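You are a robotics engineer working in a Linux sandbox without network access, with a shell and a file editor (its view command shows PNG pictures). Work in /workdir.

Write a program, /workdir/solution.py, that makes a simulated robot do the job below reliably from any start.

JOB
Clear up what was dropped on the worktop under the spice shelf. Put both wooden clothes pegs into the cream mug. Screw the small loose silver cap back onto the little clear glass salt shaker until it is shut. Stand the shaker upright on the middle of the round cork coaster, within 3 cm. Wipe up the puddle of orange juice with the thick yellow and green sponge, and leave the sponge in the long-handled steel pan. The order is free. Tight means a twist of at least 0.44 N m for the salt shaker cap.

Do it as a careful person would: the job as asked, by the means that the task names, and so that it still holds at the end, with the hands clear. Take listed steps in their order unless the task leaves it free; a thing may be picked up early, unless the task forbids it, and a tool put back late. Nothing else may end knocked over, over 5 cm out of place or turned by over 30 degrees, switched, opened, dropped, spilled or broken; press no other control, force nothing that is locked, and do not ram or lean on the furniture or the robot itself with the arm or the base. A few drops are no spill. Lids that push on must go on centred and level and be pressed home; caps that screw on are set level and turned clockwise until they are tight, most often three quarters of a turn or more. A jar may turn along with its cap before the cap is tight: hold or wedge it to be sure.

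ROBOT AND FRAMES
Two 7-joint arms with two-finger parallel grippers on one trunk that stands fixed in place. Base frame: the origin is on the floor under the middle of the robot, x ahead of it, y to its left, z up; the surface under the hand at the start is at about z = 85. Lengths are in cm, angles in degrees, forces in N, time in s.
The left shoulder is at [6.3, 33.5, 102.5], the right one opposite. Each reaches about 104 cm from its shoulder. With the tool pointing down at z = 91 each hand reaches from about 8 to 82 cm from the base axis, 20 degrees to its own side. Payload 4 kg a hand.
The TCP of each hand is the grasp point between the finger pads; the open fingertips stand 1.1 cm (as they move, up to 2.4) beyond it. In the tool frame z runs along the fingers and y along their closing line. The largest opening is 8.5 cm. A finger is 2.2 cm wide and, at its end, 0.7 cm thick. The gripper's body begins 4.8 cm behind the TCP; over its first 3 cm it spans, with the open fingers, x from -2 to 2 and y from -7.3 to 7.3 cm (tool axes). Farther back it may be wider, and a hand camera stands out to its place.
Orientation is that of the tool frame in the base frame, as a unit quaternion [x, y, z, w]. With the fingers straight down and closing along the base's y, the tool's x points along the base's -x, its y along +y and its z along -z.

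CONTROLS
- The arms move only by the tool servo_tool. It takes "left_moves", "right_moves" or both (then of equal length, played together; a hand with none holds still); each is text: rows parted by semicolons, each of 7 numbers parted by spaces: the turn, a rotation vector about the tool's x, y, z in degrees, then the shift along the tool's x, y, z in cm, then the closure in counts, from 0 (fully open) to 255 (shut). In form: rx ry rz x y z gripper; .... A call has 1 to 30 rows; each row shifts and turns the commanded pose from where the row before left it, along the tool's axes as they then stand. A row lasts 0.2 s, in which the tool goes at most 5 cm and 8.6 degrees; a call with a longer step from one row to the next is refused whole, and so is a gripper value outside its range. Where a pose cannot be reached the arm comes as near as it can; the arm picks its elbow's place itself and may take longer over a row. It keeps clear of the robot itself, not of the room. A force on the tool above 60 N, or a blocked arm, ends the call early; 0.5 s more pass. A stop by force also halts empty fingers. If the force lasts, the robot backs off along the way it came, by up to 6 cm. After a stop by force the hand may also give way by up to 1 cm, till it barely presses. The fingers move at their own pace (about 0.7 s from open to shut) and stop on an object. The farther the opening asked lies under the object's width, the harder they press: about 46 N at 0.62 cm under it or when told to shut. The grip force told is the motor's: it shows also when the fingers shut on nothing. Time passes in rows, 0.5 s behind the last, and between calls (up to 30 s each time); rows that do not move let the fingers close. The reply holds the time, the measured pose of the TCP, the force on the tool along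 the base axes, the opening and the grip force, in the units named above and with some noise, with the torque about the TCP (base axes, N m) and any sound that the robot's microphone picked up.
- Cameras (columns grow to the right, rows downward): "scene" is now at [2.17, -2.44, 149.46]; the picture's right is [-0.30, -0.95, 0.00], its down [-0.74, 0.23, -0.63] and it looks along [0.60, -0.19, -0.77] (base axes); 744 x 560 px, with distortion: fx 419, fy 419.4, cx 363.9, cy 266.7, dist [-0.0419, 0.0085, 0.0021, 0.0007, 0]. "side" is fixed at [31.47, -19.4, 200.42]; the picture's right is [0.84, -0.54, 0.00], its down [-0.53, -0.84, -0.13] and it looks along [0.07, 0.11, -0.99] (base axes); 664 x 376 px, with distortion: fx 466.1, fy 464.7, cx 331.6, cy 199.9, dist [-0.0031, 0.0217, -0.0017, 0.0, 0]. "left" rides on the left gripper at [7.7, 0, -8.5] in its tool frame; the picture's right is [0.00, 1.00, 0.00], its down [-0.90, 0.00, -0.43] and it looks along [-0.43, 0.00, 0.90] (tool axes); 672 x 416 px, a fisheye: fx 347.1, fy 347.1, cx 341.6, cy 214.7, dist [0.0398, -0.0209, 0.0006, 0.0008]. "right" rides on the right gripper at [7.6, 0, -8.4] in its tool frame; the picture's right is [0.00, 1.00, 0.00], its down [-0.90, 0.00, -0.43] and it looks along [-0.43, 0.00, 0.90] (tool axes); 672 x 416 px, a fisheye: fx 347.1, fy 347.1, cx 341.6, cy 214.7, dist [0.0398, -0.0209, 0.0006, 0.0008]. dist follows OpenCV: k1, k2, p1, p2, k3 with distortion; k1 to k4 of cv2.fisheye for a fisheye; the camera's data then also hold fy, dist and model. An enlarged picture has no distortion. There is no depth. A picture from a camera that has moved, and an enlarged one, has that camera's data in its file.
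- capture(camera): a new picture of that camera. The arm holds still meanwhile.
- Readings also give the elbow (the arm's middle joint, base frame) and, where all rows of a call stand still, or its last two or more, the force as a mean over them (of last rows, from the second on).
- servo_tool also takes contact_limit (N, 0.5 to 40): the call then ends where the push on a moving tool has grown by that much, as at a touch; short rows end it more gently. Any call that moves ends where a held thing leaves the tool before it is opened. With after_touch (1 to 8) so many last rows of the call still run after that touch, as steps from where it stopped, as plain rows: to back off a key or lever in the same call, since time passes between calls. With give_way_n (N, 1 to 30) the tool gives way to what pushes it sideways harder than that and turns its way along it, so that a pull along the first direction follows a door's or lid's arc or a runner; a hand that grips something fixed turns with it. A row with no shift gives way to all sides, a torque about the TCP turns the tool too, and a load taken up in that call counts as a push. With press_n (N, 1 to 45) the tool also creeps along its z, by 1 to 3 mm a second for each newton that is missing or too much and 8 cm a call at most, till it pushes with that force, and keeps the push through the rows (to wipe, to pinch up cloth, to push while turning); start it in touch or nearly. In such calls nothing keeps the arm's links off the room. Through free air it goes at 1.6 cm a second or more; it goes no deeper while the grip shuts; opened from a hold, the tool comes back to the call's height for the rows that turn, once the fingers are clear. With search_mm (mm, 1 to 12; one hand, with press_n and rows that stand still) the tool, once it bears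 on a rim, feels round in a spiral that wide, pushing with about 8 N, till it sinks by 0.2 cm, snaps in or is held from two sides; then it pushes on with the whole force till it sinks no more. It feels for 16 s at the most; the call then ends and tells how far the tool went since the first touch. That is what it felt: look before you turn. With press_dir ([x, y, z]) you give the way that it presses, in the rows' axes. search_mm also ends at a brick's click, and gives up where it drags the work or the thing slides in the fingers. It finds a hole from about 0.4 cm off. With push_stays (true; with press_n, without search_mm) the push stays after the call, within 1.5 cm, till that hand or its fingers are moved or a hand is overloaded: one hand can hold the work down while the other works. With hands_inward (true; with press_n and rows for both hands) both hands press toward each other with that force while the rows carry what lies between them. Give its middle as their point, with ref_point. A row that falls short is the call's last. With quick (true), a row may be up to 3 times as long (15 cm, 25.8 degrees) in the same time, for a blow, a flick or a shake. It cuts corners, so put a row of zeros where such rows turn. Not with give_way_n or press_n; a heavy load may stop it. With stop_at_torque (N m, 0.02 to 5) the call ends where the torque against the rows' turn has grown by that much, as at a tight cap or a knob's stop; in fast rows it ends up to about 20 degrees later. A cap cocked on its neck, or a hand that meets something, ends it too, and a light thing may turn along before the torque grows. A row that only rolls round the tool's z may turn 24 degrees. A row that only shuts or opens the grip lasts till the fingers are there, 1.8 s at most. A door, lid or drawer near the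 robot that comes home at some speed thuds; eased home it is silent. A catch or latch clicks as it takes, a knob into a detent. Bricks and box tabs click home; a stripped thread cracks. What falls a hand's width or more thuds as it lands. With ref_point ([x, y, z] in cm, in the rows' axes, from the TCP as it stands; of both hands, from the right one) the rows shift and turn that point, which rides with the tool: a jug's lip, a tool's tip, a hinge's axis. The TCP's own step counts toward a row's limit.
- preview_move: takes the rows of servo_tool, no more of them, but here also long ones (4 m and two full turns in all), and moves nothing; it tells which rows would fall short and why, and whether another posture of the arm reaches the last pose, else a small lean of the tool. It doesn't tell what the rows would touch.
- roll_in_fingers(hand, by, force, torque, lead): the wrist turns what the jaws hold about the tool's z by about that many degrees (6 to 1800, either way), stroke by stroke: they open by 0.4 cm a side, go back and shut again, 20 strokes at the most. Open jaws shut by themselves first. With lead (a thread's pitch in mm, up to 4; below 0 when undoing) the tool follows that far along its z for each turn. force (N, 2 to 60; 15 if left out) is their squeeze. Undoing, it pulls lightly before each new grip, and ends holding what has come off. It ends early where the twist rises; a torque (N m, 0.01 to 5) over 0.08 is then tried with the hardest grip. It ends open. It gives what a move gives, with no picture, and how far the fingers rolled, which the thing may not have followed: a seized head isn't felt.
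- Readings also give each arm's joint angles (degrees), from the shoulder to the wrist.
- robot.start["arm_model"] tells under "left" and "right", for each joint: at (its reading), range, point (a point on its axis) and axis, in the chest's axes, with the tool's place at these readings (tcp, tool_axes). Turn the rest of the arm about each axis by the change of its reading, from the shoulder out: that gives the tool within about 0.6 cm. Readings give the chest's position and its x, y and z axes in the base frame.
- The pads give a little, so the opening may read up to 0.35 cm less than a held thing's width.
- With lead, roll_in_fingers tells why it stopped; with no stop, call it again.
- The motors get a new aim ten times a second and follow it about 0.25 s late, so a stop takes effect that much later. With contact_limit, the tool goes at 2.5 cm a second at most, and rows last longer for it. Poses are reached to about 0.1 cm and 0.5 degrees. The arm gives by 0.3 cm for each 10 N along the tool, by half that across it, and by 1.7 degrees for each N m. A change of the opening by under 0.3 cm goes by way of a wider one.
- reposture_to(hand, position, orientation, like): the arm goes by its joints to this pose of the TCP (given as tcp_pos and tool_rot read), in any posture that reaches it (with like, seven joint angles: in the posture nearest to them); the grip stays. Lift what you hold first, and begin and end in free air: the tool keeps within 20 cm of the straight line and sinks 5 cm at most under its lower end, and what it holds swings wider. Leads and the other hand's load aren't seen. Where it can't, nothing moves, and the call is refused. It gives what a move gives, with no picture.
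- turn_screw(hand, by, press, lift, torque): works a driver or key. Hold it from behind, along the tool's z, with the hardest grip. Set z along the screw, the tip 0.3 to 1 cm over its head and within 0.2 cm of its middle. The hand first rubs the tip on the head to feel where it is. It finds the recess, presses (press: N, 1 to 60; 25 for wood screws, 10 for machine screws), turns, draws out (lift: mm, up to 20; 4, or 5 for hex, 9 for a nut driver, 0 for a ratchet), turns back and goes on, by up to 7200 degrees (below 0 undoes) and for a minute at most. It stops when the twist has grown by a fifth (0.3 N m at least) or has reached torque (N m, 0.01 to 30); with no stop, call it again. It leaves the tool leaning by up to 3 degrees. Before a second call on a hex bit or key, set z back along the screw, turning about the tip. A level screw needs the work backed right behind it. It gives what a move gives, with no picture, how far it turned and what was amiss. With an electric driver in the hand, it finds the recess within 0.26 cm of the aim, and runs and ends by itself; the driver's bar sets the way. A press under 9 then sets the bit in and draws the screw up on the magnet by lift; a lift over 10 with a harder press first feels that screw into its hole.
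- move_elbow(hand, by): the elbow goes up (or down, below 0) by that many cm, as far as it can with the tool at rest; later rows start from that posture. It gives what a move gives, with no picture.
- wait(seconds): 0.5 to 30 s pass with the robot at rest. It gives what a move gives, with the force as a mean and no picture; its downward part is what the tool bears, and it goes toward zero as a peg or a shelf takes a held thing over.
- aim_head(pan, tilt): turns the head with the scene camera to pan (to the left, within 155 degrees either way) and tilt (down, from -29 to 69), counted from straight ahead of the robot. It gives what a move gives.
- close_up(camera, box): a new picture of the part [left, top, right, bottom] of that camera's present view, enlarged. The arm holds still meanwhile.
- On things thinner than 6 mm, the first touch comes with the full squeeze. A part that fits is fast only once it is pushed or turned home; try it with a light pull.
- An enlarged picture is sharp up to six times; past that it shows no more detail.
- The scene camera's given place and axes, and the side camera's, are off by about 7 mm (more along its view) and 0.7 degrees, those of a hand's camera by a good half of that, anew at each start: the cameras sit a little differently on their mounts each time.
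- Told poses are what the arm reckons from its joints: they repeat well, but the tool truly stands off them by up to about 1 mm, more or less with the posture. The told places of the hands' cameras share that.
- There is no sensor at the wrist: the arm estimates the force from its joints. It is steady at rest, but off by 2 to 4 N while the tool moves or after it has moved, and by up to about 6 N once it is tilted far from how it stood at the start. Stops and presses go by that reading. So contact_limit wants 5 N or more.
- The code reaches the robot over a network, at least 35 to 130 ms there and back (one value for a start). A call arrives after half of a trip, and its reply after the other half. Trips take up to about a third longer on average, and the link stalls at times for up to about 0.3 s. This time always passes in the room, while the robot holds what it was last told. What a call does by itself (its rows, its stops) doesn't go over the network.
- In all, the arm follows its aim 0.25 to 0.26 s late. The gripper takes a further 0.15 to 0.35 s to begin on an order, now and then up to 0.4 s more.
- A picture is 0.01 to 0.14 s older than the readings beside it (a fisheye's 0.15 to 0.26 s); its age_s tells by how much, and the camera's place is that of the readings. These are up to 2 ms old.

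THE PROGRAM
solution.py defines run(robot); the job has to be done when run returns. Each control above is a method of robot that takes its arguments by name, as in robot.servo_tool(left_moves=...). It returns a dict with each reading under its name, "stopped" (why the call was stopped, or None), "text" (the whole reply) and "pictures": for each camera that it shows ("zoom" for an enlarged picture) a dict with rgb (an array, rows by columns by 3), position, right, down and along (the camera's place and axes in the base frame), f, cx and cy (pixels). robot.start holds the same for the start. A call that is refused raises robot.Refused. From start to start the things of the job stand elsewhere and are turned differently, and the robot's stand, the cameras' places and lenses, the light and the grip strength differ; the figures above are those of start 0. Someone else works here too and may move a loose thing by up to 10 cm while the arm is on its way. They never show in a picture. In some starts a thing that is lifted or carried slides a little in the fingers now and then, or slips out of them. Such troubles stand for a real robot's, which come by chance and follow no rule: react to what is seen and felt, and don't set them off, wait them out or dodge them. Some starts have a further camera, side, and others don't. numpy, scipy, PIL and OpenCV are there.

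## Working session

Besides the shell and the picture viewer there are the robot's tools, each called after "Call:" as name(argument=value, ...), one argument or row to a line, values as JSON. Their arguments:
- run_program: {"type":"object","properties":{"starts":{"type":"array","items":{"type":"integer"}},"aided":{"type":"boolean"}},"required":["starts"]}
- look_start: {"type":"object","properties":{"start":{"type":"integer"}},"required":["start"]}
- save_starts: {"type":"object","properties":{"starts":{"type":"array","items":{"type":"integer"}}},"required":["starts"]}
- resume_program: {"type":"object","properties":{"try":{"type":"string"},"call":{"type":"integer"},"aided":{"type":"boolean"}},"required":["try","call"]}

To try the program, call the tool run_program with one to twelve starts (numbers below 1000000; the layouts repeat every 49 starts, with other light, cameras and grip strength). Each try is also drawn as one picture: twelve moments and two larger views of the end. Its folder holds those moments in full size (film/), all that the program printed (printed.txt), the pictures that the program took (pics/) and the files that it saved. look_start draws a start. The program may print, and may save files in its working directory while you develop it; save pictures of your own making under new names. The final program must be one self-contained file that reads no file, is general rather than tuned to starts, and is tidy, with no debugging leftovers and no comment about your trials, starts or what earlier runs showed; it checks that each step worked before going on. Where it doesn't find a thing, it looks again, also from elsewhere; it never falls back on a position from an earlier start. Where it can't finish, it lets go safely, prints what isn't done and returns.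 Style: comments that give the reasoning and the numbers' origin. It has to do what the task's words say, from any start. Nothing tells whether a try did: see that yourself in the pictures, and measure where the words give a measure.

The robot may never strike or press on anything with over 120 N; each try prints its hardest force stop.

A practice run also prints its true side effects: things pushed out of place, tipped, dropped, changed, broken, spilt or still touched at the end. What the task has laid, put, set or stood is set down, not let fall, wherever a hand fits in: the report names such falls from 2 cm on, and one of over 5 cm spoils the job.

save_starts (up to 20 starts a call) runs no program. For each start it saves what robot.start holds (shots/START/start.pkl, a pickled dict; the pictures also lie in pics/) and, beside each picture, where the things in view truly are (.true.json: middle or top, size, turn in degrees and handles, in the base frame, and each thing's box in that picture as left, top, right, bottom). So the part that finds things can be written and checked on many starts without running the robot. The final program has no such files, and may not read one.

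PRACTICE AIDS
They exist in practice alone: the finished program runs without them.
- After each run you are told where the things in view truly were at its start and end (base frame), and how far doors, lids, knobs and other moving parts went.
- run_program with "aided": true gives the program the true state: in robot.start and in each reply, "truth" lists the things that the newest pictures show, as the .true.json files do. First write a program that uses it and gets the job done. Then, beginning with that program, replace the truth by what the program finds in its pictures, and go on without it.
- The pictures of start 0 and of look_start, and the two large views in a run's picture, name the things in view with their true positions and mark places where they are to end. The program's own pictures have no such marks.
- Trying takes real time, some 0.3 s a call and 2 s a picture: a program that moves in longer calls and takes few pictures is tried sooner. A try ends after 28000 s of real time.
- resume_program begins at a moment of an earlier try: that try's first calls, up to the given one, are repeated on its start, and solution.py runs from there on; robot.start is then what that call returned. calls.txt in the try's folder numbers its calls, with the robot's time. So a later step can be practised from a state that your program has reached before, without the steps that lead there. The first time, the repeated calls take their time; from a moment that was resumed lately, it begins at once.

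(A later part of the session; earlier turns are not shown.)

```bash
cd /workdir && cat src/85_job.py
```

```text
# ---------------------------------------------------------------------------
# The job
# ---------------------------------------------------------------------------

MUG_FLOOR = TABLE + 0.7
TIGHT = 0.44                   # N m, from the task
SEATED = TABLE + 7.1 + CAP_GRIP  # the TCP's height when the cap has sunk 0.7 cm over the neck, onto its thread


class Job:
    ATTEMPTS = 5  # for each step

    def __init__(self, robot):
        self.motion = Motion(robot)
        self.eyes = Eyes(self.motion)
        self.hands = Hands(self.motion, self.eyes)
        self.pegs_in_mug = 0
        self.tight = False

    # -- the pegs ----------------------------------------------------------

    def into_mug(self, hold):
        """Ways to lower a peg into the mug: as upright and as deep as the hand allows."""
        mug, load = self.eyes.thing("mug"), hold.load[:, :3]
        middle, tip = load.mean(0), load[np.argmax(np.linalg.norm(load, axis=1))]
        # The lean that would hang the peg straight down; its sign tells the camera's side.
        upright = -bearing([tip[2] - middle[2], tip[0] - middle[0]])
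        rows = []
        for yaw, tilt in itertools.product(TURNS, (0, 15, 30, 45)):
            pose = make_pose(mug.xy, 0, yaw, upright - np.sign(upright) * tilt)
            axes = axes_of(pose)
            for aside, fall in itertools.product((0, -0.8, 0.8), (1.0, 1.8, 3.0, 4.4)):
                place = np.r_[mug.xy + aside * heading(yaw) - (axes @ middle)[:2], MUG_FLOOR + fall + 0.5 - (axes @ tip)[2]]
                rows.append((np.r_[place, pose[3:]], mug.top + 1.8 - MUG_FLOOR - fall, 2 * fall + tilt / 30 + abs(aside) / 2))
        poses, rises, costs = options(rows)
        hovers = poses + np.outer(rises, np.r_[UP, 0, 0, 0])
        return poses, hovers, poses + np.outer(0.7 * rises, np.r_[UP, 0, 0, 0]), costs

    def put_peg_away(self, name):
        self.eyes.thing("mug")
        hand = self.hands.pick(name, self.hands.onward(self.into_mug, ()))
        # The second peg may come to rest on the first, a little higher up.
        self.hands.drop(hand, self.into_mug, (), "mug", 3.5)
        self.pegs_in_mug += 1

    # -- the juice and the sponge ------------------------------------------

    def into_pan(self, hold):
        """Ways to lay the sponge in the pan: as low as the open fingers' knuckles clear its rim."""
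        gaps = (0.4, 0.9, 1.4, 1.9)
        poses = np.vstack([hold.level(self.eyes.thing("pan").xy, PAN_FLOOR + gap, TURNS) for gap in gaps])
        return poses, shifted(poses, z=7.8), shifted(poses, z=6.0), 4 * np.repeat(gaps, len(TURNS))

    def plan_wipe(self, hand, hold, after=None, earlier=None):
        """A round of two strokes over the wet places, with the sponge's broad side
        ahead.  The sponge's middle goes past the juice's edge where there is room."""
        rounds, costs = [], []
        for turn, (past, cost) in itertools.product(TURNS, ((1.5, 0), (0, 2), (-1.5, 4))):
            frame = np.array([heading(hold.solid.yaw + turn), heading(hold.solid.yaw + turn + 90)])
            spread = self.eyes.juice @ frame.T
            centre, half = (spread.max(0) + spread.min(0)) / 2, np.ptp(spread, axis=0) / 2
            lane, stroke = np.clip(half[0] - 2.5, 0.5, 3.5), max(half[1] + past, 2.0)
            corners = (centre + [(-lane, -stroke), (-lane, stroke), (lane, stroke), (lane, -stroke)]) @ frame
            rounds.append([hold.level(xy, TABLE, np.array([turn]))[0] for xy in corners])
            costs.append(cost)
        rounds = np.array(rounds).transpose(1, 0, 2)
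        above = shifted(rounds[0], z=4.0)
        legs = [Leg(poses, hold.width, hold.load, ("worktop",), ("sponge",), 0.6) for poses in (above, *rounds, rounds[0], above)]
        return self.motion.plan(hand, legs, favouring(np.array(costs, float), earlier), after)

    def wipe(self, hand):
        """Wipes until the pictures show the place dry, and then it is dry."""
        hold, motion = self.hands.holds[hand], self.motion
        for _ in range(5):
            plan = self.plan_wipe(hand, hold)
            if plan is None:
                raise Trouble("there is no way to wipe the juice")
            plan = self.hands.approach(plan, lambda earlier: self.plan_wipe(hand, hold, earlier=earlier), None)
            # The force reading is off by a few newtons, which shows while the sponge is in the air.
            push = float(np.clip(7 + motion.reading[hand + "_contact_force"][2], 3, 13))
            motion.follow(hand, shifted(plan.poses[1], z=-0.6), 0.5, contact_limit=6)
            for _ in range(3):
                corners = plan.poses[2:-1].copy()
                corners[:, 2] = motion.pose(hand)[2]
                self.hands.carry(hand, corners, 1.5, press_n=push, press_dir=(-UP @ motion.tool(hand)[1]).tolist())
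            self.hands.carry(hand, plan.poses[-1], 1.5)
            self.look_for_juice(hand)
            if not len(self.eyes.juice):
                return
        raise Trouble("the juice is still there after wiping")

    def look_for_juice(self, hand):
        """Takes the sponge aside until the head or the hand's camera sees all of the wiped place."""
        hold, puddle = self.hands.holds[hand], self.eyes.puddle
        here = self.motion.pose(hand)
        poses = [hold.level(puddle + distance * heading(here[5] + angle), TABLE + 6, np.array([here[5] - hold.pose[5]]))[0]
                 for distance in (10, 13) for angle in (180, 135, -135, 90, -90)]
        self.motion.travel(hand, poses, np.tile([0, 1, 1, 3, 3], 2))
        self.hands.keep_hold(hand)
        scene = self.eyes.look("scene")
        self.eyes.find_juice([self.eyes.look(hand), self.eyes.zoom(scene, np.r_[puddle, TABLE], 16)])

    def wipe_up(self):
        def onward(plan, hold):
            wiping = self.plan_wipe(plan.hand, hold, plan) if len(self.eyes.juice) else replace(plan, cost=0)
            return wiping.cost + self.hands.onward(self.into_pan, ())(wiping, hold) if wiping else np.inf

        if self.eyes.puddle is None:
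            raise Trouble("the juice has not been found")
        self.eyes.thing("pan")
        hand = self.hands.pick("sponge", onward)
        if len(self.eyes.juice):
            self.wipe(hand)
        hold = self.hands.holds[hand]
        plan = self.hands.drop(hand, self.into_pan, (), "pan", 2.0)
        sponge = replace(hold.solid, yaw=hold.solid.yaw + plan.poses[1][5] - hold.pose[5])
        self.eyes.things["sponge"] = sponge.at(self.eyes.things["pan"].xy, PAN_FLOOR)

    # -- the shaker --------------------------------------------------------

    def plan_holder(self, hand, xy, costs, ignoring=()):
        """The hand that holds the shaker comes almost level, with the pads' tips past
        its axis, which keeps that hand's camera out of the upper hand's way."""
        poses = np.array([placed(make_pose(xy, 0, yaw, lean), [0, 0, 1.0], np.r_[xy, TABLE + height])
                          for yaw in TURNS for lean, height in ((75, 3.3), (80, 3.7))])
        legs = [Leg(shifted(backed(poses, 6.0), z=1.0), 7.0, None, (), ignoring), Leg(poses, 7.0, None, ("shaker",), ignoring)]
        return self.motion.plan(hand, legs, costs)

    def plan_capping(self, hand, xy, load, after=None, earlier=None):
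        """A plan for the upper hand (wait, seat, turn one stroke, leave), and the holder's."""
        holder, costs = other_hand(hand), np.tile([0.0, 0.5], len(TURNS))
        strokes = np.repeat([90, 60, 40], len(TURNS))
        seats = np.array([make_pose(xy, SEATED - 0.3, yaw) for yaw in np.tile(TURNS, 3)])
        ends = seats - np.outer(strokes, [0, 0, 0, 0, 0, 1])
        legs = [Leg(shifted(seats, z=4.5), 3.6, load, ("worktop",), ("cap",))]
        legs += [Leg(poses, 5.0, None, ("shaker",), ("cap",)) for poses in (seats, ends, shifted(ends, z=3.0))]
        for _ in range(8):
            holding = self.plan_holder(holder, xy, costs, ("arm", "cap"))
            if holding is None:
                break
            with self.motion.supposing(holding, 3.9):
                plan = self.motion.plan(hand, legs, favouring((90 - strokes) / 20, earlier), after)
            if plan:
                return replace(plan, cost=plan.cost + holding.cost), holding
            costs[holding.option] = np.inf
        return None, None

    def make_room_for_capping(self):
        """Returns the hand that is to turn the cap.  Under the shelf or between other
        things two hands can't work; the shaker is then first stood somewhere better."""
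        things, room, shaker = self.eyes.things, self.eyes.room, self.eyes.thing("shaker")
        spots = Grid((room.front + 10, room.back - 32), (-25, 16), 5).xy.reshape(-1, 2)
        taken = [part for solid in things.values() if solid is not shaker for part in with_handle(solid)]
        spots = [xy for xy in spots if min(solid.beside(xy) for solid in taken) > 5]
        try:
            for xy in [shaker.xy] + sorted(spots, key=lambda xy: np.linalg.norm(xy - shaker.xy)):
                things["shaker"] = shaker.at(xy, shaker.bottom)
                plans = [plan for plan, _ in (self.plan_capping(hand, xy, NO_LOAD) for hand in HANDS) if plan]
                if plans:
                    break
            else:
                raise NoWay("there is no room to work on the shaker with both hands")
        finally:
            things["shaker"] = shaker
        if xy is not shaker.xy:
            hand = self.hands.pick("shaker", self.hands.onward(partial(Hands.standing, xy, TABLE), ("worktop",)))
            self.hands.stand(hand, xy, TABLE)
            self.eyes.park(hand)
        return [plan.hand for plan in sorted(plans, key=lambda plan: plan.cost)]

    def close_shaker(self):
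        eyes, hands, motion = self.eyes, self.hands, self.motion

        def onward(plan, hold):
            rest, _ = self.plan_capping(plan.hand, eyes.thing("shaker").xy, hold.load, after=plan)
            return rest.cost if rest else np.inf

        uppers = self.make_room_for_capping()
        hand = uppers[0] if eyes.capped else hands.pick("cap", onward, uppers)
        if eyes.capped:
            motion.set_fingers(hand, 5.0)
        holder, holding = other_hand(hand), None

        def replan(earlier=None):
            nonlocal holding
            plan, holding = self.plan_capping(hand, eyes.thing("shaker").xy, motion.load[hand], earlier=earlier)
            return plan

        plan = replan()
        if plan is None:
            raise Trouble("the hands find no way to the shaker")
        plan = hands.approach(plan, replan, "shaker")
        only = np.where(np.arange(2 * len(TURNS)) == holding.option, 0.0, np.inf)
        holding = self.plan_holder(holder, eyes.things["shaker"].xy, only)
        if holding is None:
            raise Trouble("the holding hand finds no way to the shaker")
        motion.set_fingers(holder, 7.0)
        holding = hands.approach(holding, lambda _: self.plan_holder(holder, eyes.things["shaker"].xy, only), "shaker")
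        xy = self.take_hold_of_shaker(holder, holding)
        if np.linalg.norm(xy - plan.poses[1][:2]) > 1.5:
            raise Trouble("the shaker has moved from under the cap")
        wait, seat, end = (np.r_[xy, pose[2:]] for pose in plan.poses[:3])
        hands.carry(hand, wait)
        if eyes.capped:
            hands.feel_to(hand, seat, 0.5)
        else:
            self.seat_cap(hand, seat)
        self.tighten(hand, holder, end[5], seat[5])
        motion.set_fingers(hand, 5.0)
        hands.carry(hand, shifted(motion.pose(hand), z=3.5), 1.5)
        motion.set_fingers(holder, 7.0)
        hands.carry(holder, holding.poses[0], 1.5)
        eyes.park(holder)

    def take_hold_of_shaker(self, hand, plan):
        """Returns where the shaker then stands: the fingers push it onto their middle plane."""
        self.hands.feel_to(hand, plan.poses[1], 0.5)
        low, high = GRIPS["shaker"].held
        if not low < self.motion.set_fingers(hand, 0) < high:
            raise Trouble("the shaker is not between the fingers")
        shaker, (position, axes) = self.eyes.things["shaker"], self.motion.tool(hand)
        shaker.xy = shaker.xy + axes[:2, 1] * ((position[:2] - shaker.xy) @ axes[:2, 1])
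        return shaker.xy

    def seat_cap(self, hand, seat):
        """Lowers the cap onto the neck; if it comes down on the rim, feels for the way in."""
        motion = self.motion
        self.hands.feel_to(hand, shifted(seat, z=-0.3), 2.0, 6)
        print("touch", motion.pose(hand), motion.reading[hand + "_contact_force"])
        if motion.pose(hand)[2] > SEATED + 0.3:
            motion.servo(hand, np.zeros((3, 6)), press_n=10, search_mm=5)
            print("search", motion.pose(hand), motion.reading["text"][-200:])
        self.hands.keep_hold(hand)
        if motion.pose(hand)[2] > SEATED + 0.3:
            self.hands.carry(hand, shifted(motion.pose(hand), z=3.0), 1.0)
            raise Trouble("the cap does not go onto the neck")
        self.hands.forget(hand)
        self.eyes.capped = True
        self.eyes.things["shaker"].top = TABLE + SHUT_HEIGHT

    def twist(self, holder):
        """The clockwise torque on the shaker, as the holding arm feels it.  That arm is
        at rest, so that its reading is steadier than the turning arm's."""
        lever = np.r_[self.motion.pose(holder)[:2] - self.eyes.things["shaker"].xy, 0] / 100
        replies = [self.motion.call("wait", seconds=0.5) for _ in range(2)]
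        return -np.mean([reply[holder + "_wrist_torque"][2] + np.cross(lever, reply[holder + "_contact_force"])[2]
                         for reply in replies])

    def tighten(self, hand, holder, end_yaw, start_yaw):
        """Turns the cap clockwise stroke by stroke, pressing it lightly onto the thread,
        until the twist is a quarter over what the task asks, or the fingers slip above that."""
        motion, turned, most, slipping = self.motion, 0.0, 0.0, 0.0
        start = np.r_[motion.pose(hand)[:2], SEATED - 0.15, 0, 0, start_yaw]
        idle = self.twist(holder)
        while turned < 720:  # three quarters of a turn is usual
            if not GRIPS["cap"].held[0] < motion.set_fingers(hand, 0) < GRIPS["cap"].held[1]:
                raise Trouble("the cap is not between the fingers")
            while (rest := motion.pose(hand)[5] - end_yaw) > 4:
                angle = min(rest, 6.0 if most > 0.3 else 90.0)
                count = int(np.ceil(angle / 6))
                motion.servo(hand, [[0, 0, angle / count, 0, 0, 0]] * count, press_n=5, stop_at_torque=0.45)
                step = max(rest - (motion.pose(hand)[5] - end_yaw), 1.0)
                twist = self.twist(holder) - idle
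                turned, most, slipping = turned + step, max(most, twist), slipping + step * (most > TIGHT)
                print("turn", round(turned), round(twist, 2), motion.pose(hand).round(2), motion.reading[hand + "_wrist_torque"], motion.reading["stopped"])
                if most > 1.25 * TIGHT or slipping > 30:
                    self.tight = True
                    return
            motion.set_fingers(hand, 5.0)
            self.hands.carry(hand, start)
            idle = self.twist(holder)
        raise Trouble("the cap turns without getting tight")

    def stand_shaker(self):
        def ways(hold):
            coaster = self.eyes.thing("coaster")
            return Hands.standing(coaster.xy, coaster.top, hold)

        self.eyes.thing("coaster")
        hand = self.hands.pick("shaker", self.hands.onward(ways, ("worktop", "coaster")))
        shaker = self.hands.holds[hand].solid
        self.hands.drop(hand, ways, ("worktop", "coaster"), "coaster", 1.2)
        coaster = self.eyes.things["coaster"]
        self.eyes.things["shaker"] = shaker.at(coaster.xy, coaster.top)

    # -- the whole ---------------------------------------------------------

    def open_steps(self):
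        """What is still to do, as {words: action}.  Small things go first, to make room."""
        things, steps = self.eyes.things, {}
        pegs = [name for name in things if kind_of(name) == "peg"]
        self.pegs_in_mug = min(self.pegs_in_mug, 2 - len(pegs))
        for name in pegs or ["peg"] * (self.pegs_in_mug < 2):
            steps[f"put the {name} into the mug"] = partial(self.put_peg_away, name)
        if self.eyes.puddle is None or len(self.eyes.juice) or not self.eyes.sponge_in_pan():
            steps["wipe up the juice and leave the sponge in the pan"] = self.wipe_up
        shaker, coaster = things.get("shaker"), things.get("coaster")
        if not self.tight:
            steps["screw the cap onto the shaker"] = self.close_shaker
        elif not (shaker and coaster and np.linalg.norm(shaker.xy - coaster.xy) < 2):
            steps["stand the shaker on the coaster"] = self.stand_shaker
        return steps

    def clear_hands(self):
        """Puts back what the hands hold, and takes them away."""
        for hand in list(self.hands.holds):
            solid = self.hands.holds[hand].solid
            try:
                self.hands.stand(hand, solid.xy, solid.bottom)
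            except Trouble as trouble:
                print(f"Putting the {solid.name} back: {trouble}.")
        for hand in sorted(HANDS, key=lambda hand: -self.motion.pose(hand)[2]):
            if self.motion.reading[hand + "_gripper_force"] > 1.5:
                self.motion.set_fingers(hand, self.motion.opening(hand) + 1.8)
            if self.motion.pose(hand)[2] < TABLE + 11:
                self.motion.follow(hand, shifted(backed(self.motion.pose(hand), 4.0), z=1.5), 0.5, contact_limit=GUARD)

    def run(self):
        """Works the steps off, the one that has failed least first, until a fresh
        survey shows nothing left to do.  Returns what is not done."""
        failures, surveyed, disturbed = Counter(), False, True
        while failures["look"] < self.ATTEMPTS:
            step = "look"
            try:
                if disturbed:
                    self.clear_hands()
                    self.eyes.survey()
                    surveyed, disturbed = True, False
                steps = self.open_steps()
                left = [step for step in steps if failures[step] < self.ATTEMPTS]
                if not left and surveyed:
                    break
                if not left:
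                    disturbed = True
                    continue
                step = min(left, key=lambda step: failures[step])
                print(f"{self.motion.reading['t']:.0f} s: {step}.")
                steps[step]()
                surveyed = False
                step = "look"
                for hand in HANDS:
                    self.eyes.park(hand)
                self.eyes.check()
            except Trouble as trouble:
                print(f"Trouble: {trouble}.")
                failures[step] += 1
                disturbed = not isinstance(trouble, NoWay) or failures[step] % 2 == 0
        return list(self.open_steps())


def run(robot):
    left = Job(robot).run()
    print("Not done: " + "; ".join(left) + "." if left else "All done.")
```

```bash
cd /workdir && cat tmp/lib.py tmp/mock.py tmp/diag.py tmp/t21.py
```

```text
import pickle,time,glob,json,sys,os
sys.path.insert(0,'/workdir/tmp')
for f in sorted(glob.glob('/workdir/src/[0-9]*.py')): exec(compile(open(f).read(),f,'exec'))
def start_views(i):
    s=pickle.load(open(f'/workdir/shots/{i}/start.pkl','rb'))
    sp=[]
    for h in HANDS:
        A=Arm(s['arm_model'][h],s['chest position'],s['chest axes'])
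        c,r=A.spheres(np.array([s[h+'_joint angles']]),hand_spheres(8.53)); sp.append(np.c_[c[0],r])
    sp=np.vstack(sp)
    return s,{k:View(k,p,sp) for k,p in s['pictures'].items()}
def show(img,gain=1.5): return np.clip(img*gain,0,255).astype(np.uint8)[::-1,::-1]
def save(f,img): cv2.imwrite(f,np.ascontiguousarray(img[...,::-1]) if img.ndim==3 else img)
def tile(ims,cols):
    ims=[np.dstack([i]*3) if i.ndim==2 else i for i in ims]
    h=max(i.shape[0] for i in ims); w=max(i.shape[1] for i in ims)
    ims=[np.pad(i,((0,h-i.shape[0]+2),(0,w-i.shape[1]+2),(0,0))) for i in ims]
    while len(ims)%cols: ims.append(np.zeros_like(ims[0]))
    return np.vstack([np.hstack(ims[k:k+cols]) for k in range(0,len(ims),cols)])
def load(run):
    D=pickle.load(open(f'/workdir/runs/{run}/data.pkl','rb'))
    for d in D: d['view']=View(d['cam'],d['pic'],d['spheres']+[0,0,0,0.4])
    return D
def true_things(D):
    T={}
    for d in D:
        for t in d['truth']:
            if 'centre' in t:
                L=T.setdefault(t['name'],[])
                if not any(np.linalg.norm(np.array(o['centre'])-t['centre'])<0.3 for o in L): L.append(t)
    return T
def crop(v,P,half,size=200,gain=None):
    u=v.project(np.array(P,float)); w=half*v.sharpness(P); s=size/(2*w)
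    M=np.array([[s,0,size/2-s*u[0]],[0,s,size/2-s*u[1]]])
    im=cv2.warpAffine(v.rgb,M,(size,size),flags=cv2.INTER_CUBIC)
    g=gain or 110/max(im.mean(),10)
    return np.clip(im*min(g,4),0,255).astype(np.uint8)
def visible(v,P):
    return v.sample(np.array(P,float)[None,None])[1][0,0]
def prepared(run):
    D=load(run); room=Room.measure([d['view'] for d in D[:3]])
    S=[d['view'] for d in D if d['tag'] in('survey','scenezoom','park') or (d['tag']=='start' and d['cam']!='scene')]
    m=calibrate(S,room)
    for d in D:
        if not any(d['view'] is v for v in S): d['view'].mount(m[d['cam']])
    return D,S,Room.measure(S),m
RUNS=sorted(os.path.basename(os.path.dirname(f)) for f in glob.glob('/workdir/runs/01[12]*/data.pkl'))
def cached(run):
    D=load(run); f=f'/workdir/runs/{run}/cal.pkl'
    if not os.path.exists(f):
        D,S,room,m=prepared(run); pickle.dump(([(d['view'].position,d['view'].axes) for d in D],room.back,room.side),open(f,'wb'))
    P,b,s=pickle.load(open(f,'rb'))
    for d,(p,a) in zip(D,P): d['view'].position,d['view'].axes=p,a
    return D,Room(b,s)
def centres(T):
    o={}
    for n,k in(('cap','salt shaker cap'),('coaster','coaster'),('mug','mug'),('pan','milk pan'),('shaker','salt shaker'),('sponge','sponge')):
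        t=T[k][0]; c=np.array(t['centre'][:2])
        if n=='mug': c=c-1.9*heading(t['yaw'])
        if n=='pan': c=c-7.3*heading(t['yaw'])
        o[n]=(c,t.get('yaw',0) if n!='sponge' else bearing(np.array(t['corners'][1])-t['corners'][0]))
    return o
np.set_printoptions(precision=2,suppress=True,linewidth=170)
def balanced(run):
    D,room=cached(run); S=[d['view'] for d in D if d['tag'] in('survey','scenezoom')]
    g=room.grid(0.5)
    for v in S: v.balance(g)
    ref=consensus(S,g,TABLE)
    for d in D: d['view'].balance(g,ref)
    return D,S,room
def opaque(S,room,pegs=True):
    g=room.grid(0.2); found=[]
    for n in('carton','bottle','pad','coaster','sponge','mug','pan','cap')+(('peg','peg') if pegs else ()):
        kn=[replace(f,half=(f.half[0]+10,f.half[1]+1),xy=f.xy+[10,0],wall=0) if f.name in('carton','bottle') else replace(f,wall=0) for f in found]
        if n=='peg': kn.append(Solid('j',np.array([room.back-22.3,room.side+54]),86,radius=4))
        sc,s=search(n,S,g,known=kn); sc2,s=refine(s,S,known=kn); found.append(s)
    return found
def opaque_cached(run,S,room):
    f=f'/workdir/runs/{run}/opq.pkl'
    if not os.path.exists(f): pickle.dump([vars(s) for s in opaque(S,room)],open(f,'wb'))
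    return [Solid(**d) for d in pickle.load(open(f,'rb'))]
def opaque(S,room,pegs=True):
    g=room.grid(0.2); found=[]
    for n in('carton','bottle','pad','coaster','sponge','mug','pan','cap')+(('peg 1','peg 2') if pegs else ()):
        kn=[replace(f,half=(f.half[0]+10,f.half[1]+1),xy=f.xy+[10,0],wall=0) if f.name in('carton','bottle') else replace(f,wall=0) for f in found]
        if 'peg' in n: kn.append(Solid('j',np.array([room.back-22.3,room.side+54]),86,radius=4))
        sc,s=search(n,S,g,kn); sc2,s=search_near(s,S,0.8,kn)
        if n in HANDLES: s.yaw=handle_bearing(s,S)[1]
        found.append(s)
    return found
"""Kinematic stand-in for the robot, with the eyes replaced by the saved truth: tests the planning alone."""
from lib import *
os.chdir('/workdir')
def truth(i):
    T={}
    for f in glob.glob(f'shots/{i}/pics/*.true.json'):
        for t in json.load(open(f))['things']:
            if 'centre' in t: T.setdefault(t['name'],{})[tuple(t['centre'])]=t
            elif 'top' in t and t['name']=='coaster': T.setdefault('coaster',{})[0]=dict(centre=t['top'])
    return {k:list(v.values()) for k,v in T.items()}
class Robot:
    class Refused(Exception): pass
    def __init__(s,i):
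        s.start=pickle.load(open(f'shots/{i}/start.pkl','rb')); s.r={k:v for k,v in s.start.items() if k!='pictures'}; s.r['text']=''
        s.arms={h:Arm(s.start['arm_model'][h],s.start['chest position'],s.start['chest axes']) for h in HANDS}; s.turn=0
    def set(s,h,q):
        _,_,R,p=s.arms[h].forward(q[None]); s.r[h+'_joint angles']=q.tolist(); s.r[h+'_tcp_pos']=p[0].tolist(); s.r[h+'_tool_rot']=Rotation.from_matrix(R[0]).as_quat().tolist()
    def servo_tool(s,**a):
        h='left' if 'left_moves' in a else 'right'; rows=np.array([r.split() for r in a[h+'_moves'].split(';')],float); assert len(rows)<=30
        q=np.array(s.r[h+'_joint angles']); p=np.array(s.r[h+'_tcp_pos']); R=Rotation.from_quat(s.r[h+'_tool_rot']).as_matrix()
        for r in rows:
            assert np.linalg.norm(r[3:6])<=5 and np.linalg.norm(r[:3])<=8.6
            p=p+R@r[3:6]; R=R@rotation(r[:3]); q=s.arms[h].follow(q[None],R[None],p[None],3)[0]
            if s.arms[h].slack(q)<0: sys.modules['lib'].print('  LIMIT',h,q.round())
            if 'stop_at_torque' in a: s.turn+=r[2]
        s.set(h,q); o=FULL_OPENING*(1-rows[-1,6]/255); f=0
        if abs(o-s.r[h+'_opening'])>0.05 and s.r[h+'_gripper_force']<1 or o>s.r[h+'_opening']+0.05:
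            near=min(s.job.eyes.things.values(),key=lambda t:t.beside(p),default=None)
            if near and near.beside(p)<3 and p[2]<near.top+4 and kind_of(near.name) in GRIPS:
                w={'peg':1.3,'cap':3.64,'shaker':3.88 if p[2]<93 else 3.64,'sponge':3.95}[kind_of(near.name)]
                if o<w: o,f=w,40
            s.r[h+'_opening'],s.r[h+'_gripper_force']=o,f
        for k in HANDS: s.r[k+'_wrist_torque']=[0,0,-0.7*(s.turn>270)]
        if 'press_dir' in a: s.wiped=True
        s.r['t']+=0.2*len(rows)+0.6; s.r['stopped']=None; return dict(s.r)
    def wait(s,seconds): return dict(s.r)
    def reposture_to(s,hand,position,orientation,like): s.set(hand,np.array(like)); return dict(s.r)
def setup(i):
    T=truth(i); r=Robot(i); job=Job(r); r.job=job; E=job.eyes; r.wiped=False
    E.room=Room(min((85,90,100),key=lambda b:abs(b-E.room.back)),min((-49.5,-54.6,-59.7),key=lambda b:abs(b-E.room.side)))
    def put(n,xy,yaw=0): E.things[n]=replace(SHAPES[kind_of(n)],name=n,xy=np.array(xy[:2],float),yaw=yaw)
    def survey():
        for h in HANDS: E.park(h)
        if E.wary:
            for n,k in(('cap','salt shaker cap'),('coaster','coaster'),('mug','mug'),('pan','milk pan'),('shaker','salt shaker'),('sponge','sponge'),('pad','scouring pad'),('carton','long life milk carton'),('bottle','sunflower oil bottle')):
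                if k not in T:
                    d={'coaster':[36,E.room.side+9],'bottle':[E.room.back-7.5,E.room.side+69.7],'carton':[E.room.back-10,E.room.side+38],'cap':[32,1],'pad':[30,14]}[n]; put(n,d); continue
                t=T[k][0]; c=np.array(t['centre'][:2]); yaw=t.get('yaw',0) if n in('mug','pan','pad') else 0
                if n=='mug': c=c-1.9*heading(yaw)
                if n=='pan': c=c-7.3*heading(yaw)
                if n=='sponge':
                    C=np.array(t['corners']); e=max((C[1]-C[0],C[2]-C[1]),key=np.linalg.norm); yaw=bearing(e)
                put(n,c,yaw)
            for k,t in enumerate(T['clothes peg']): put('peg %d'%(k+1),t['centre'],t['yaw'])
            E.puddle=np.array([E.room.back-22.3,E.room.side+54]); E.juice=E.puddle+3.4*heading(np.arange(0,360,10)).T
        E.wary=False
    E.survey=survey; E.check=lambda *a:None; E.has_left=lambda *a:False; E.look=E.zoom=lambda *a:None
    def fj(v): E.juice=np.zeros((0,2))
    E.find_juice=fj
    return job,r
def mock(i):
    job,r=setup(i)
    H=job.hands; pk,dr=H.pick,H.drop
    def pick(n,*a):
        h=pk(n,*a); p=H.holds[h].pose; log.append('%s %s L%.0f y%.0f'%(n,h[0],np.linalg.norm(p[3:5]),p[5])); return h
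    def drop(h,*a):
        hold=H.holds[h]; pl=dr(h,*a); p=pl.poses[1]; z=(hold.load[:,:3]@axes_of(p).T+p[:3])[:,2].min()-hold.load[0,3]
        log[-1]+=' ->L%.0f y%.0f z%.1f'%(np.linalg.norm(p[3:5]),p[5],z); return pl
    tg=job.tighten
    def tighten(h,ho,e,s): log.append('hold y%.0f top %.0f..%.0f'%(job.motion.pose(ho)[5],s,e)); tg(h,ho,e,s)
    H.pick,H.drop,job.tighten=pick,drop,tighten; log=[]
    import builtins,lib; P=builtins.print
    lib.print=lambda *a:(log.append('!!'+str(a)) if 'Trouble' in str(a[0]) or 'LIMIT' in str(a[0]) or 'Putting' in str(a[0]) else None)
    t=time.time(); left=job.run(); lib.print=P
    print(i,left,'%.0fs/%.0fs'%(r.r['t'],time.time()-t),' | '.join(log),flush=True)
if __name__=='__main__':
    for i in sys.argv[1:]: mock(int(i))
from mock import *
def why(M,hand,centres,radii,leg):
    full=M.solids; S=full(); best=(9,'')
    for s in S:
        M.solids=lambda:[s]; g=M.clearance(hand,centres,radii,replace(leg,ignoring=leg.ignoring+('arm',))).min()
        if g<best[0]: best=(g,s.name)
    M.solids=lambda:[]; g=M.clearance(hand,centres,radii,leg).min()
    if g<best[0]: best=(g,'arm')
    M.solids=full; return best
def explain(M,hand,legs,which=None):
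    """each option's legs played from the ideal posture at the first pose"""
    A=M.arms[hand]; turns=M.unwound(hand,legs[0].poses)-legs[0].poses
    for i in which if which is not None else range(len(turns)):
        P=[l.poses[i]+turns[i] for l in legs]; out='%3d yaw %4.0f lean %s z %.1f:'%(i,P[1][5],P[1][3:5].round(),P[1][2]); q=A.elbow_up(P[0])
        for k,(l,p) in enumerate(zip(legs,P)):
            q=A.follow(q[None],axes_of(p)[None],p[None,:3],6)[0]; c,r=A.spheres(q[None],M.shape(l)); g,n=why(M,hand,c,r,l); m=max(l.margin,1.0 if k==0 else 0)
            e=np.linalg.norm(A.forward(q[None])[3][0]-p[:3])
            if g<m or A.slack(q)<4 or e>0.3: out+=' leg%d %s %.1f slack %.0f err %.1f q %s'%(k,n,g,A.slack(q),e,q.round()); break
        else: out+=' OK'
        print(out)
def spy(M):
    calls=[]; P=M.plan
    def plan(hand,legs,costs=0.0,after=None):
        r=P(hand,legs,costs,after); calls.append((hand,legs,r)); return r
    M.plan=plan; return calls
from diag import *
job,r=setup(10); job.eyes.survey(); M=job.motion; E=job.eyes; print(E.room,[(s.name,s.xy.round(),s.yaw) for s in E.things.values()])
calls=spy(M)
for n,h in(('peg 1','left'),('peg 2','right')):
    pl=job.hands.plan_pick(n,lambda p,h:0,[h]); print(n,h,pl and (pl.cost,pl.poses[1]))
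    explain(M,h,calls[-1][1],range(0,96,12))
    if pl:
        hold=Hold(E.things[n],pl.poses[1],1.7); p2=job.hands.plan_drop(h,hold,job.into_mug(hold),(),after=pl); print(p2 and p2.cost)
        explain(M,h,calls[-1][1],range(2,1152,48))
job,r=setup(16); job.eyes.survey(); M=job.motion; E=job.eyes; print(E.room,[(s.name,s.xy.round(),s.yaw) for s in E.things.values()])
calls=spy(M)
for n in('peg 1','peg 2','sponge'): del E.things[n]
xy=np.array([42.,-12]); E.things['shaker']=E.things['shaker'].at(xy,85)
job.plan_capping('right',xy,NO_LOAD)
explain(M,'left',calls[0][1],range(0,48,2)); print([(c[0],c[2] and (c[2].option,round(c[2].cost,1))) for c in calls])
```

```bash
cd /workdir && cat > src/00_head.py <<'EOF'
"""Clears up the worktop under the spice shelf: both pegs into the mug, the juice
wiped up and the sponge left in the pan, the cap screwed onto the salt shaker, and
the shaker stood on the coaster.

The hands first look the worktop over.  The marble's veins tell how the cameras sit
on their mounts, and the things are found by their outlines and colours.  Each move
is played through in a model of the arm before it is made, each thing is looked at
again just before the hand closes or opens, and a last survey checks the result.

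Lengths are in cm, angles in degrees, forces in N, all in the robot's base frame.
"""

EOF
cat > build.sh <<'EOF'
#!/bin/sh
cd /workdir && cat src/[0-9]*.py > solution.py && python3 -c "import ast;ast.parse(open('solution.py').read())" && wc solution.py
EOF
chmod +x build.sh && cp solution.py old/collector.py && ./build.sh
```

```text
  1998  11953 101227 solution.py
```

Call:
run_program(
  starts=[0,3],
)

```text
start 0: the program ran to its end; ended at 996 s after 741 calls; force stops 0; side effects: salt shaker tipped; salt shaker was dropped, not set down; pressed on wallx+ with the arm or base; salt shaker was let fall 14 cm into its place; picture: runs/013_start0/film.png
truly, at the start (base frame, cm): clothes peg middle [26.7, 8.4, 85.5], turned 103.0 degrees; mug middle [62.2, 18.9, 89.7], turned 23.0 degrees; clothes peg middle [51.1, 7.4, 85.5], turned 57.0 degrees; salt shaker middle [32.4, -10.4, 88.9], turned 42.0 degrees; coaster top [37.1, -45.6, 85.6], turned -62.0 degrees; sponge middle [34.9, -21.1, 86.6]; milk pan middle [60.8, -30.9, 89.9], turned -73.0 degrees; salt shaker cap middle [39.0, 6.3, 85.7], turned -90.0 degrees; scouring pad middle [37.0, 19.3, 85.5], turned -2.0 degrees; clothes peg leg middle [25.9, 9.0, 85.5], turned to -0.0 degrees (shut 0.0, open 11.0); clothes peg leg middle [50.9, 8.3, 85.5], turned to -0.0 degrees (shut 0.0, open 11.0); coaster middle [37.1, -45.6, 85.3], turned -62.0 degrees; spice jar middle [69.7, -25.0, 137.2], turned -50.0 degrees; spice jar middle [68.7, -16.0, 137.2], turned -90.0 degrees; tea tin middle [71.7, -39.0, 139.6], turned -82.0 degrees; lid middle [77.5, -17.7, 105.1], turned -90.0 degrees
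truly, at the end (base frame, cm): clothes peg middle [60.6, 18.7, 88.1], turned -173.0 degrees; mug middle [62.2, 18.9, 89.7], turned 23.0 degrees; clothes peg middle [61.6, 16.9, 89.3], turned 125.0 degrees; salt shaker middle [32.6, -28.9, 86.9], turned -96.0 degrees; coaster top [37.1, -45.6, 85.6], turned -62.0 degrees; sponge middle [58.6, -23.8, 87.1]; milk pan middle [60.8, -30.9, 89.9], turned -73.0 degrees; coaster middle [37.1, -45.6, 85.3], turned -62.0 degrees; salt shaker cap middle [29.0, -28.4, 86.8], turned 83.0 degrees; tap spout middle [70.0, 61.3, 112.2], turned to 0.0 degrees (shut 0.0, open 60.0); scouring pad middle [37.0, 19.3, 85.5], turned -2.0 degrees; spice jar middle [69.7, -25.0, 137.2], turned -50.0 degrees; clothes peg leg middle [60.1, 18.0, 87.7], turned to -0.0 degrees (shut 0.0, open 11.0); clothes peg leg middle [60.9, 16.7, 88.6], turned to -0.0 degrees (shut 0.0, open 11.0); tea tin middle [71.7, -39.0, 139.6], turned -82.0 degrees; jar lid middle [69.7, -25.0, 141.4], turned -50.0 degrees
truly, parts that move: clothes peg leg turns from 0 (shut) to 11 (open) degrees: -0 at the start, -0 to -0 on the way, -0 at the end; clothes peg leg turns from 0 (shut) to 11 (open) degrees: -0 at the start, -0 to -0 on the way, -0 at the end; tap spout turns from 0 (shut) to 60 (open) degrees: 0 at the start, 0 to 0 on the way, 0 at the end; tap lever turns from 0 (shut) to 40 (open) degrees: 0 at the start, 0 to 0 on the way, 0 at the end; sink unit cupboard drawer slides from 0 (shut) to 475 (open) mm: 0 at the start, 0 to 0 on the way, 0 at the end; clothes peg leg turns from 0 (shut) to 11 (open) degrees: -0 at the start, -0 to 11 on the way, -0 at the end; clothes peg leg turns from 0 (shut) to 11 (open) degrees: 11 at the start, 11 to 11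 on the way, 11 at the end; clothes peg leg turns from 0 (shut) to 11 (open) degrees: 11 at the start, 11 to 11 on the way, 11 at the end
 9.4600e+01  9.0000e-02  8.3000e-01 -2.2431e+02] [0.07, 0.13, -0.31] None
turn 377 0.22 [ 3.3070e+01 -1.0390e+01  9.4580e+01 -1.0000e-02  5.1000e-01 -2.3185e+02] [0.16, 0.34, -0.04] None
turn 380 0.04 [ 3.3090e+01 -1.0340e+01  9.4580e+01 -9.0000e-02  5.7000e-01 -2.3503e+02] [-0.15, 0.31, -0.08] None
turn 382 0.01 [ 3.3010e+01 -1.0100e+01  9.4610e+01 -1.9000e-01  3.7000e-01 -2.3687e+02] [-0.18, 0.32, -0.14] None
turn 384 0.14 [  33.    -10.04   94.6    -0.6     0.34 -239.18] [0.0, 0.13, 0.03] None
turn 387 -0.21 [  32.95  -10.08   94.6    -0.75    0.31 -241.59] [-0.13, 0.06, -0.27] None
turn 394 0.11 [  32.85   -9.98   94.68   -0.77   -0.31 -248.65] [0.08, 0.25, 0.1] None
turn 432 0.48 [  32.66  -10.32   94.77    0.33    0.88 -249.22] [0.07, 0.16, 0.55] None
turn 437 -0.03 [ 3.273e+01 -1.061e+01  9.464e+01 -2.500e-01 -4.000e-02 -2.160e+02] [0.18, 0.38, 0.15] None
turn 442 0.09 [  32.82  -10.61   94.63   -0.41   -0.46 -220.35] [-0.01, 0.25, 0.05] None
turn 444 0.17 [  32.7   -10.27   94.7    -0.46   -0.56 -222.56] [0.06, 0.13, 0.02] None
turn 446 0.36 [  32.67  -10.05   94.68   -0.58   -0.51 -224.67] [0.1, 0.28, -0.05] None
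turn 447 0.24 [  32.7   -10.14   94.65   -0.48   -0.55 -225.39] [0.06, 0.11, -0.3] None
turn 450 0.55 [  32.68   -9.93   94.65   -0.54   -0.63 -229.13] [0.03, 0.24, 0.24] None
turn 454 0.42 [  32.55   -9.68   94.72   -0.66   -0.82 -232.62] [0.25, -0.01, 0.13] None
turn 459 0.37 [  32.54   -9.73   94.65   -0.6    -0.85 -238.15] [0.04, 0.17, 0.31] None
turn 465 0.57 [  32.55   -9.81   94.68   -0.7    -0.91 -244.01] [0.08, 0.26, 0.52] None
597 s: stand the shaker on the coaster.
Trouble: the shaker is not where it was.
643 s: stand the shaker on the coaster.
Trouble: the shaker has not been found.
680 s: wipe up the juice and leave the sponge in the pan.
Trouble: the pan has not been found.
720 s: wipe up the juice and leave the sponge in the pan.
Trouble: the pan has not been found.
760 s: stand the shaker on the coaster.
Trouble: the shaker has not been found.
800 s: wipe up the juice and leave the sponge in the pan.
Trouble: the pan has not been found.
837 s: wipe up the juice and leave the sponge in the pan.
Trouble: the pan has not been found.
879 s: stand the shaker on the coaster.
Trouble: the shaker has not been found.
914 s: wipe up the juice and leave the sponge in the pan.
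Trouble: the pan has not been found.
958 s: stand the shaker on the coaster.
Trouble: the shaker has not been found.
Not done: stand the shaker on the coaster.

start 3: the program ran to its end; ended at 779 s after 631 calls; force stops 0; side effects: salt shaker tipped; spilled 26 ml or g; salt shaker was dropped, not set down; something was spilt; salt shaker was let fall 80 cm into its place; picture: runs/013_start3/film.png
truly, at the start (base frame, cm): clothes peg middle [36.4, 2.3, 85.5], turned -46.0 degrees; mug middle [56.6, 22.4, 89.7], turned 66.0 degrees; clothes peg middle [48.7, -22.6, 85.5], turned 115.0 degrees; salt shaker middle [24.8, 3.3, 88.9], turned -154.0 degrees; coaster top [36.1, -30.0, 85.6], turned 106.0 degrees; sponge middle [35.1, -9.7, 86.6]; milk pan middle [68.9, -29.4, 89.9], turned 4.0 degrees; salt shaker cap middle [31.3, 10.0, 85.7], turned -90.0 degrees; clothes peg leg middle [37.4, 2.3, 85.5], turned to -0.0 degrees (shut 0.0, open 11.0); scouring pad middle [29.3, 23.0, 85.5], turned -2.0 degrees; coaster middle [36.1, -30.0, 85.3], turned 106.0 degrees; clothes peg leg middle [47.8, -22.2, 85.5], turned to -0.0 degrees (shut 0.0, open 11.0); spice jar middle [68.7, -16.0, 137.2], turned -90.0 degrees; lid middle [69.8, -14.0, 105.1], turned -90.0 degrees; spice jar middle [69.7, -25.0, 137.2], turned -50.0 degrees; jar lid middle [68.7, -16.0, 141.4], turned -90.0 degrees
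truly, at the end (base frame, cm): clothes peg middle [55.6, 21.6, 88.8], turned -105.0 degrees; mug middle [56.6, 22.4, 89.7], turned 66.0 degrees; clothes peg middle [48.4, -22.8, 85.5], turned 69.0 degrees; salt shaker middle [16.8, -10.2, 6.4], turned 145.0 degrees; coaster top [36.1, -30.0, 85.6], turned 106.0 degrees; sponge middle [35.1, -9.4, 86.6]; milk pan middle [68.9, -29.4, 89.9], turned 4.0 degrees; tap spout middle [70.0, 61.3, 112.2], turned to 0.0 degrees (shut 0.0, open 60.0); clothes peg leg middle [56.1, 21.0, 88.2], turned to -0.0 degrees (shut 0.0, open 11.0); scouring pad middle [29.3, 23.0, 85.5], turned -2.0 degrees; spice bottle middle [69.7, 33.0, 139.0], turned -110.0 degrees; coaster middle [36.1, -30.0, 85.3], turned 106.0 degrees; tap lever middle [77.8, 55.3, 92.2], turned to 0.0 degrees (shut 0.0, open 40.0); spice bottle middle [70.9, 25.5, 139.0], turned -101.0 degrees; salt shaker cap middle [31.4, 10.1, 85.7], turned 30.0 degrees; lid middle [77.5, 15.0, 111.7], turned -90.0 degrees
truly, parts that move: clothes peg leg turns from 0 (shut) to 11 (open) degrees: -0 at the start, -0 to -0 on the way, -0 at the end; clothes peg leg turns from 0 (shut) to 11 (open) degrees: -0 at the start, -0 to -0 on the way, -0 at the end; tap spout turns from 0 (shut) to 60 (open) degrees: 0 at the start, 0 to 0 on the way, 0 at the end; clothes peg leg turns from 0 (shut) to 11 (open) degrees: -0 at the start, -0 to 11 on the way, -0 at the end; sink unit cupboard drawer slides from 0 (shut) to 475 (open) mm: 0 at the start, 0 to 0 on the way, -0 at the end; tap lever turns from 0 (shut) to 40 (open) degrees: 0 at the start, 0 to 0 on the way, 0 at the end; clothes peg leg turns from 0 (shut) to 11 (open) degrees: -0 at the start, -0 to -0 on the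 way, -0 at the end; clothes peg leg turns from 0 (shut) to 11 (open) degrees: -0 at the start, -0 to -0 on the way, -0 at the end
81 s: put the peg 1 into the mug.
The mug has moved by 8 cm.
Trouble: the mug is not where it was.
Trouble: the right hand was stopped: stopped in row 6 (right hand): the arm was blocked (upper arm on something outside); the commanded pose is now the measured one.
Trouble: the right hand was stopped: stopped in row 6 (right hand): the arm was blocked (upper arm on something outside); the commanded pose is now the measured one.
316 s: put the peg 2 into the mug.
364 s: wipe up the juice and leave the sponge in the pan.
Trouble: the pan is not where it was.
510 s: screw the cap onto the shaker.
The shaker has moved by 6 cm.
The shaker has moved by 28 cm.
Trouble: the right hand finds no way to the shaker any more.
Trouble: the right hand was stopped: the arm fell short.
Trouble: the left hand was stopped: the arm fell short.
Trouble: the right hand was stopped: the arm fell short.
Not done: put the peg 1 into the mug; wipe up the juice and leave the sponge in the pan; screw the cap onto the shaker.
```

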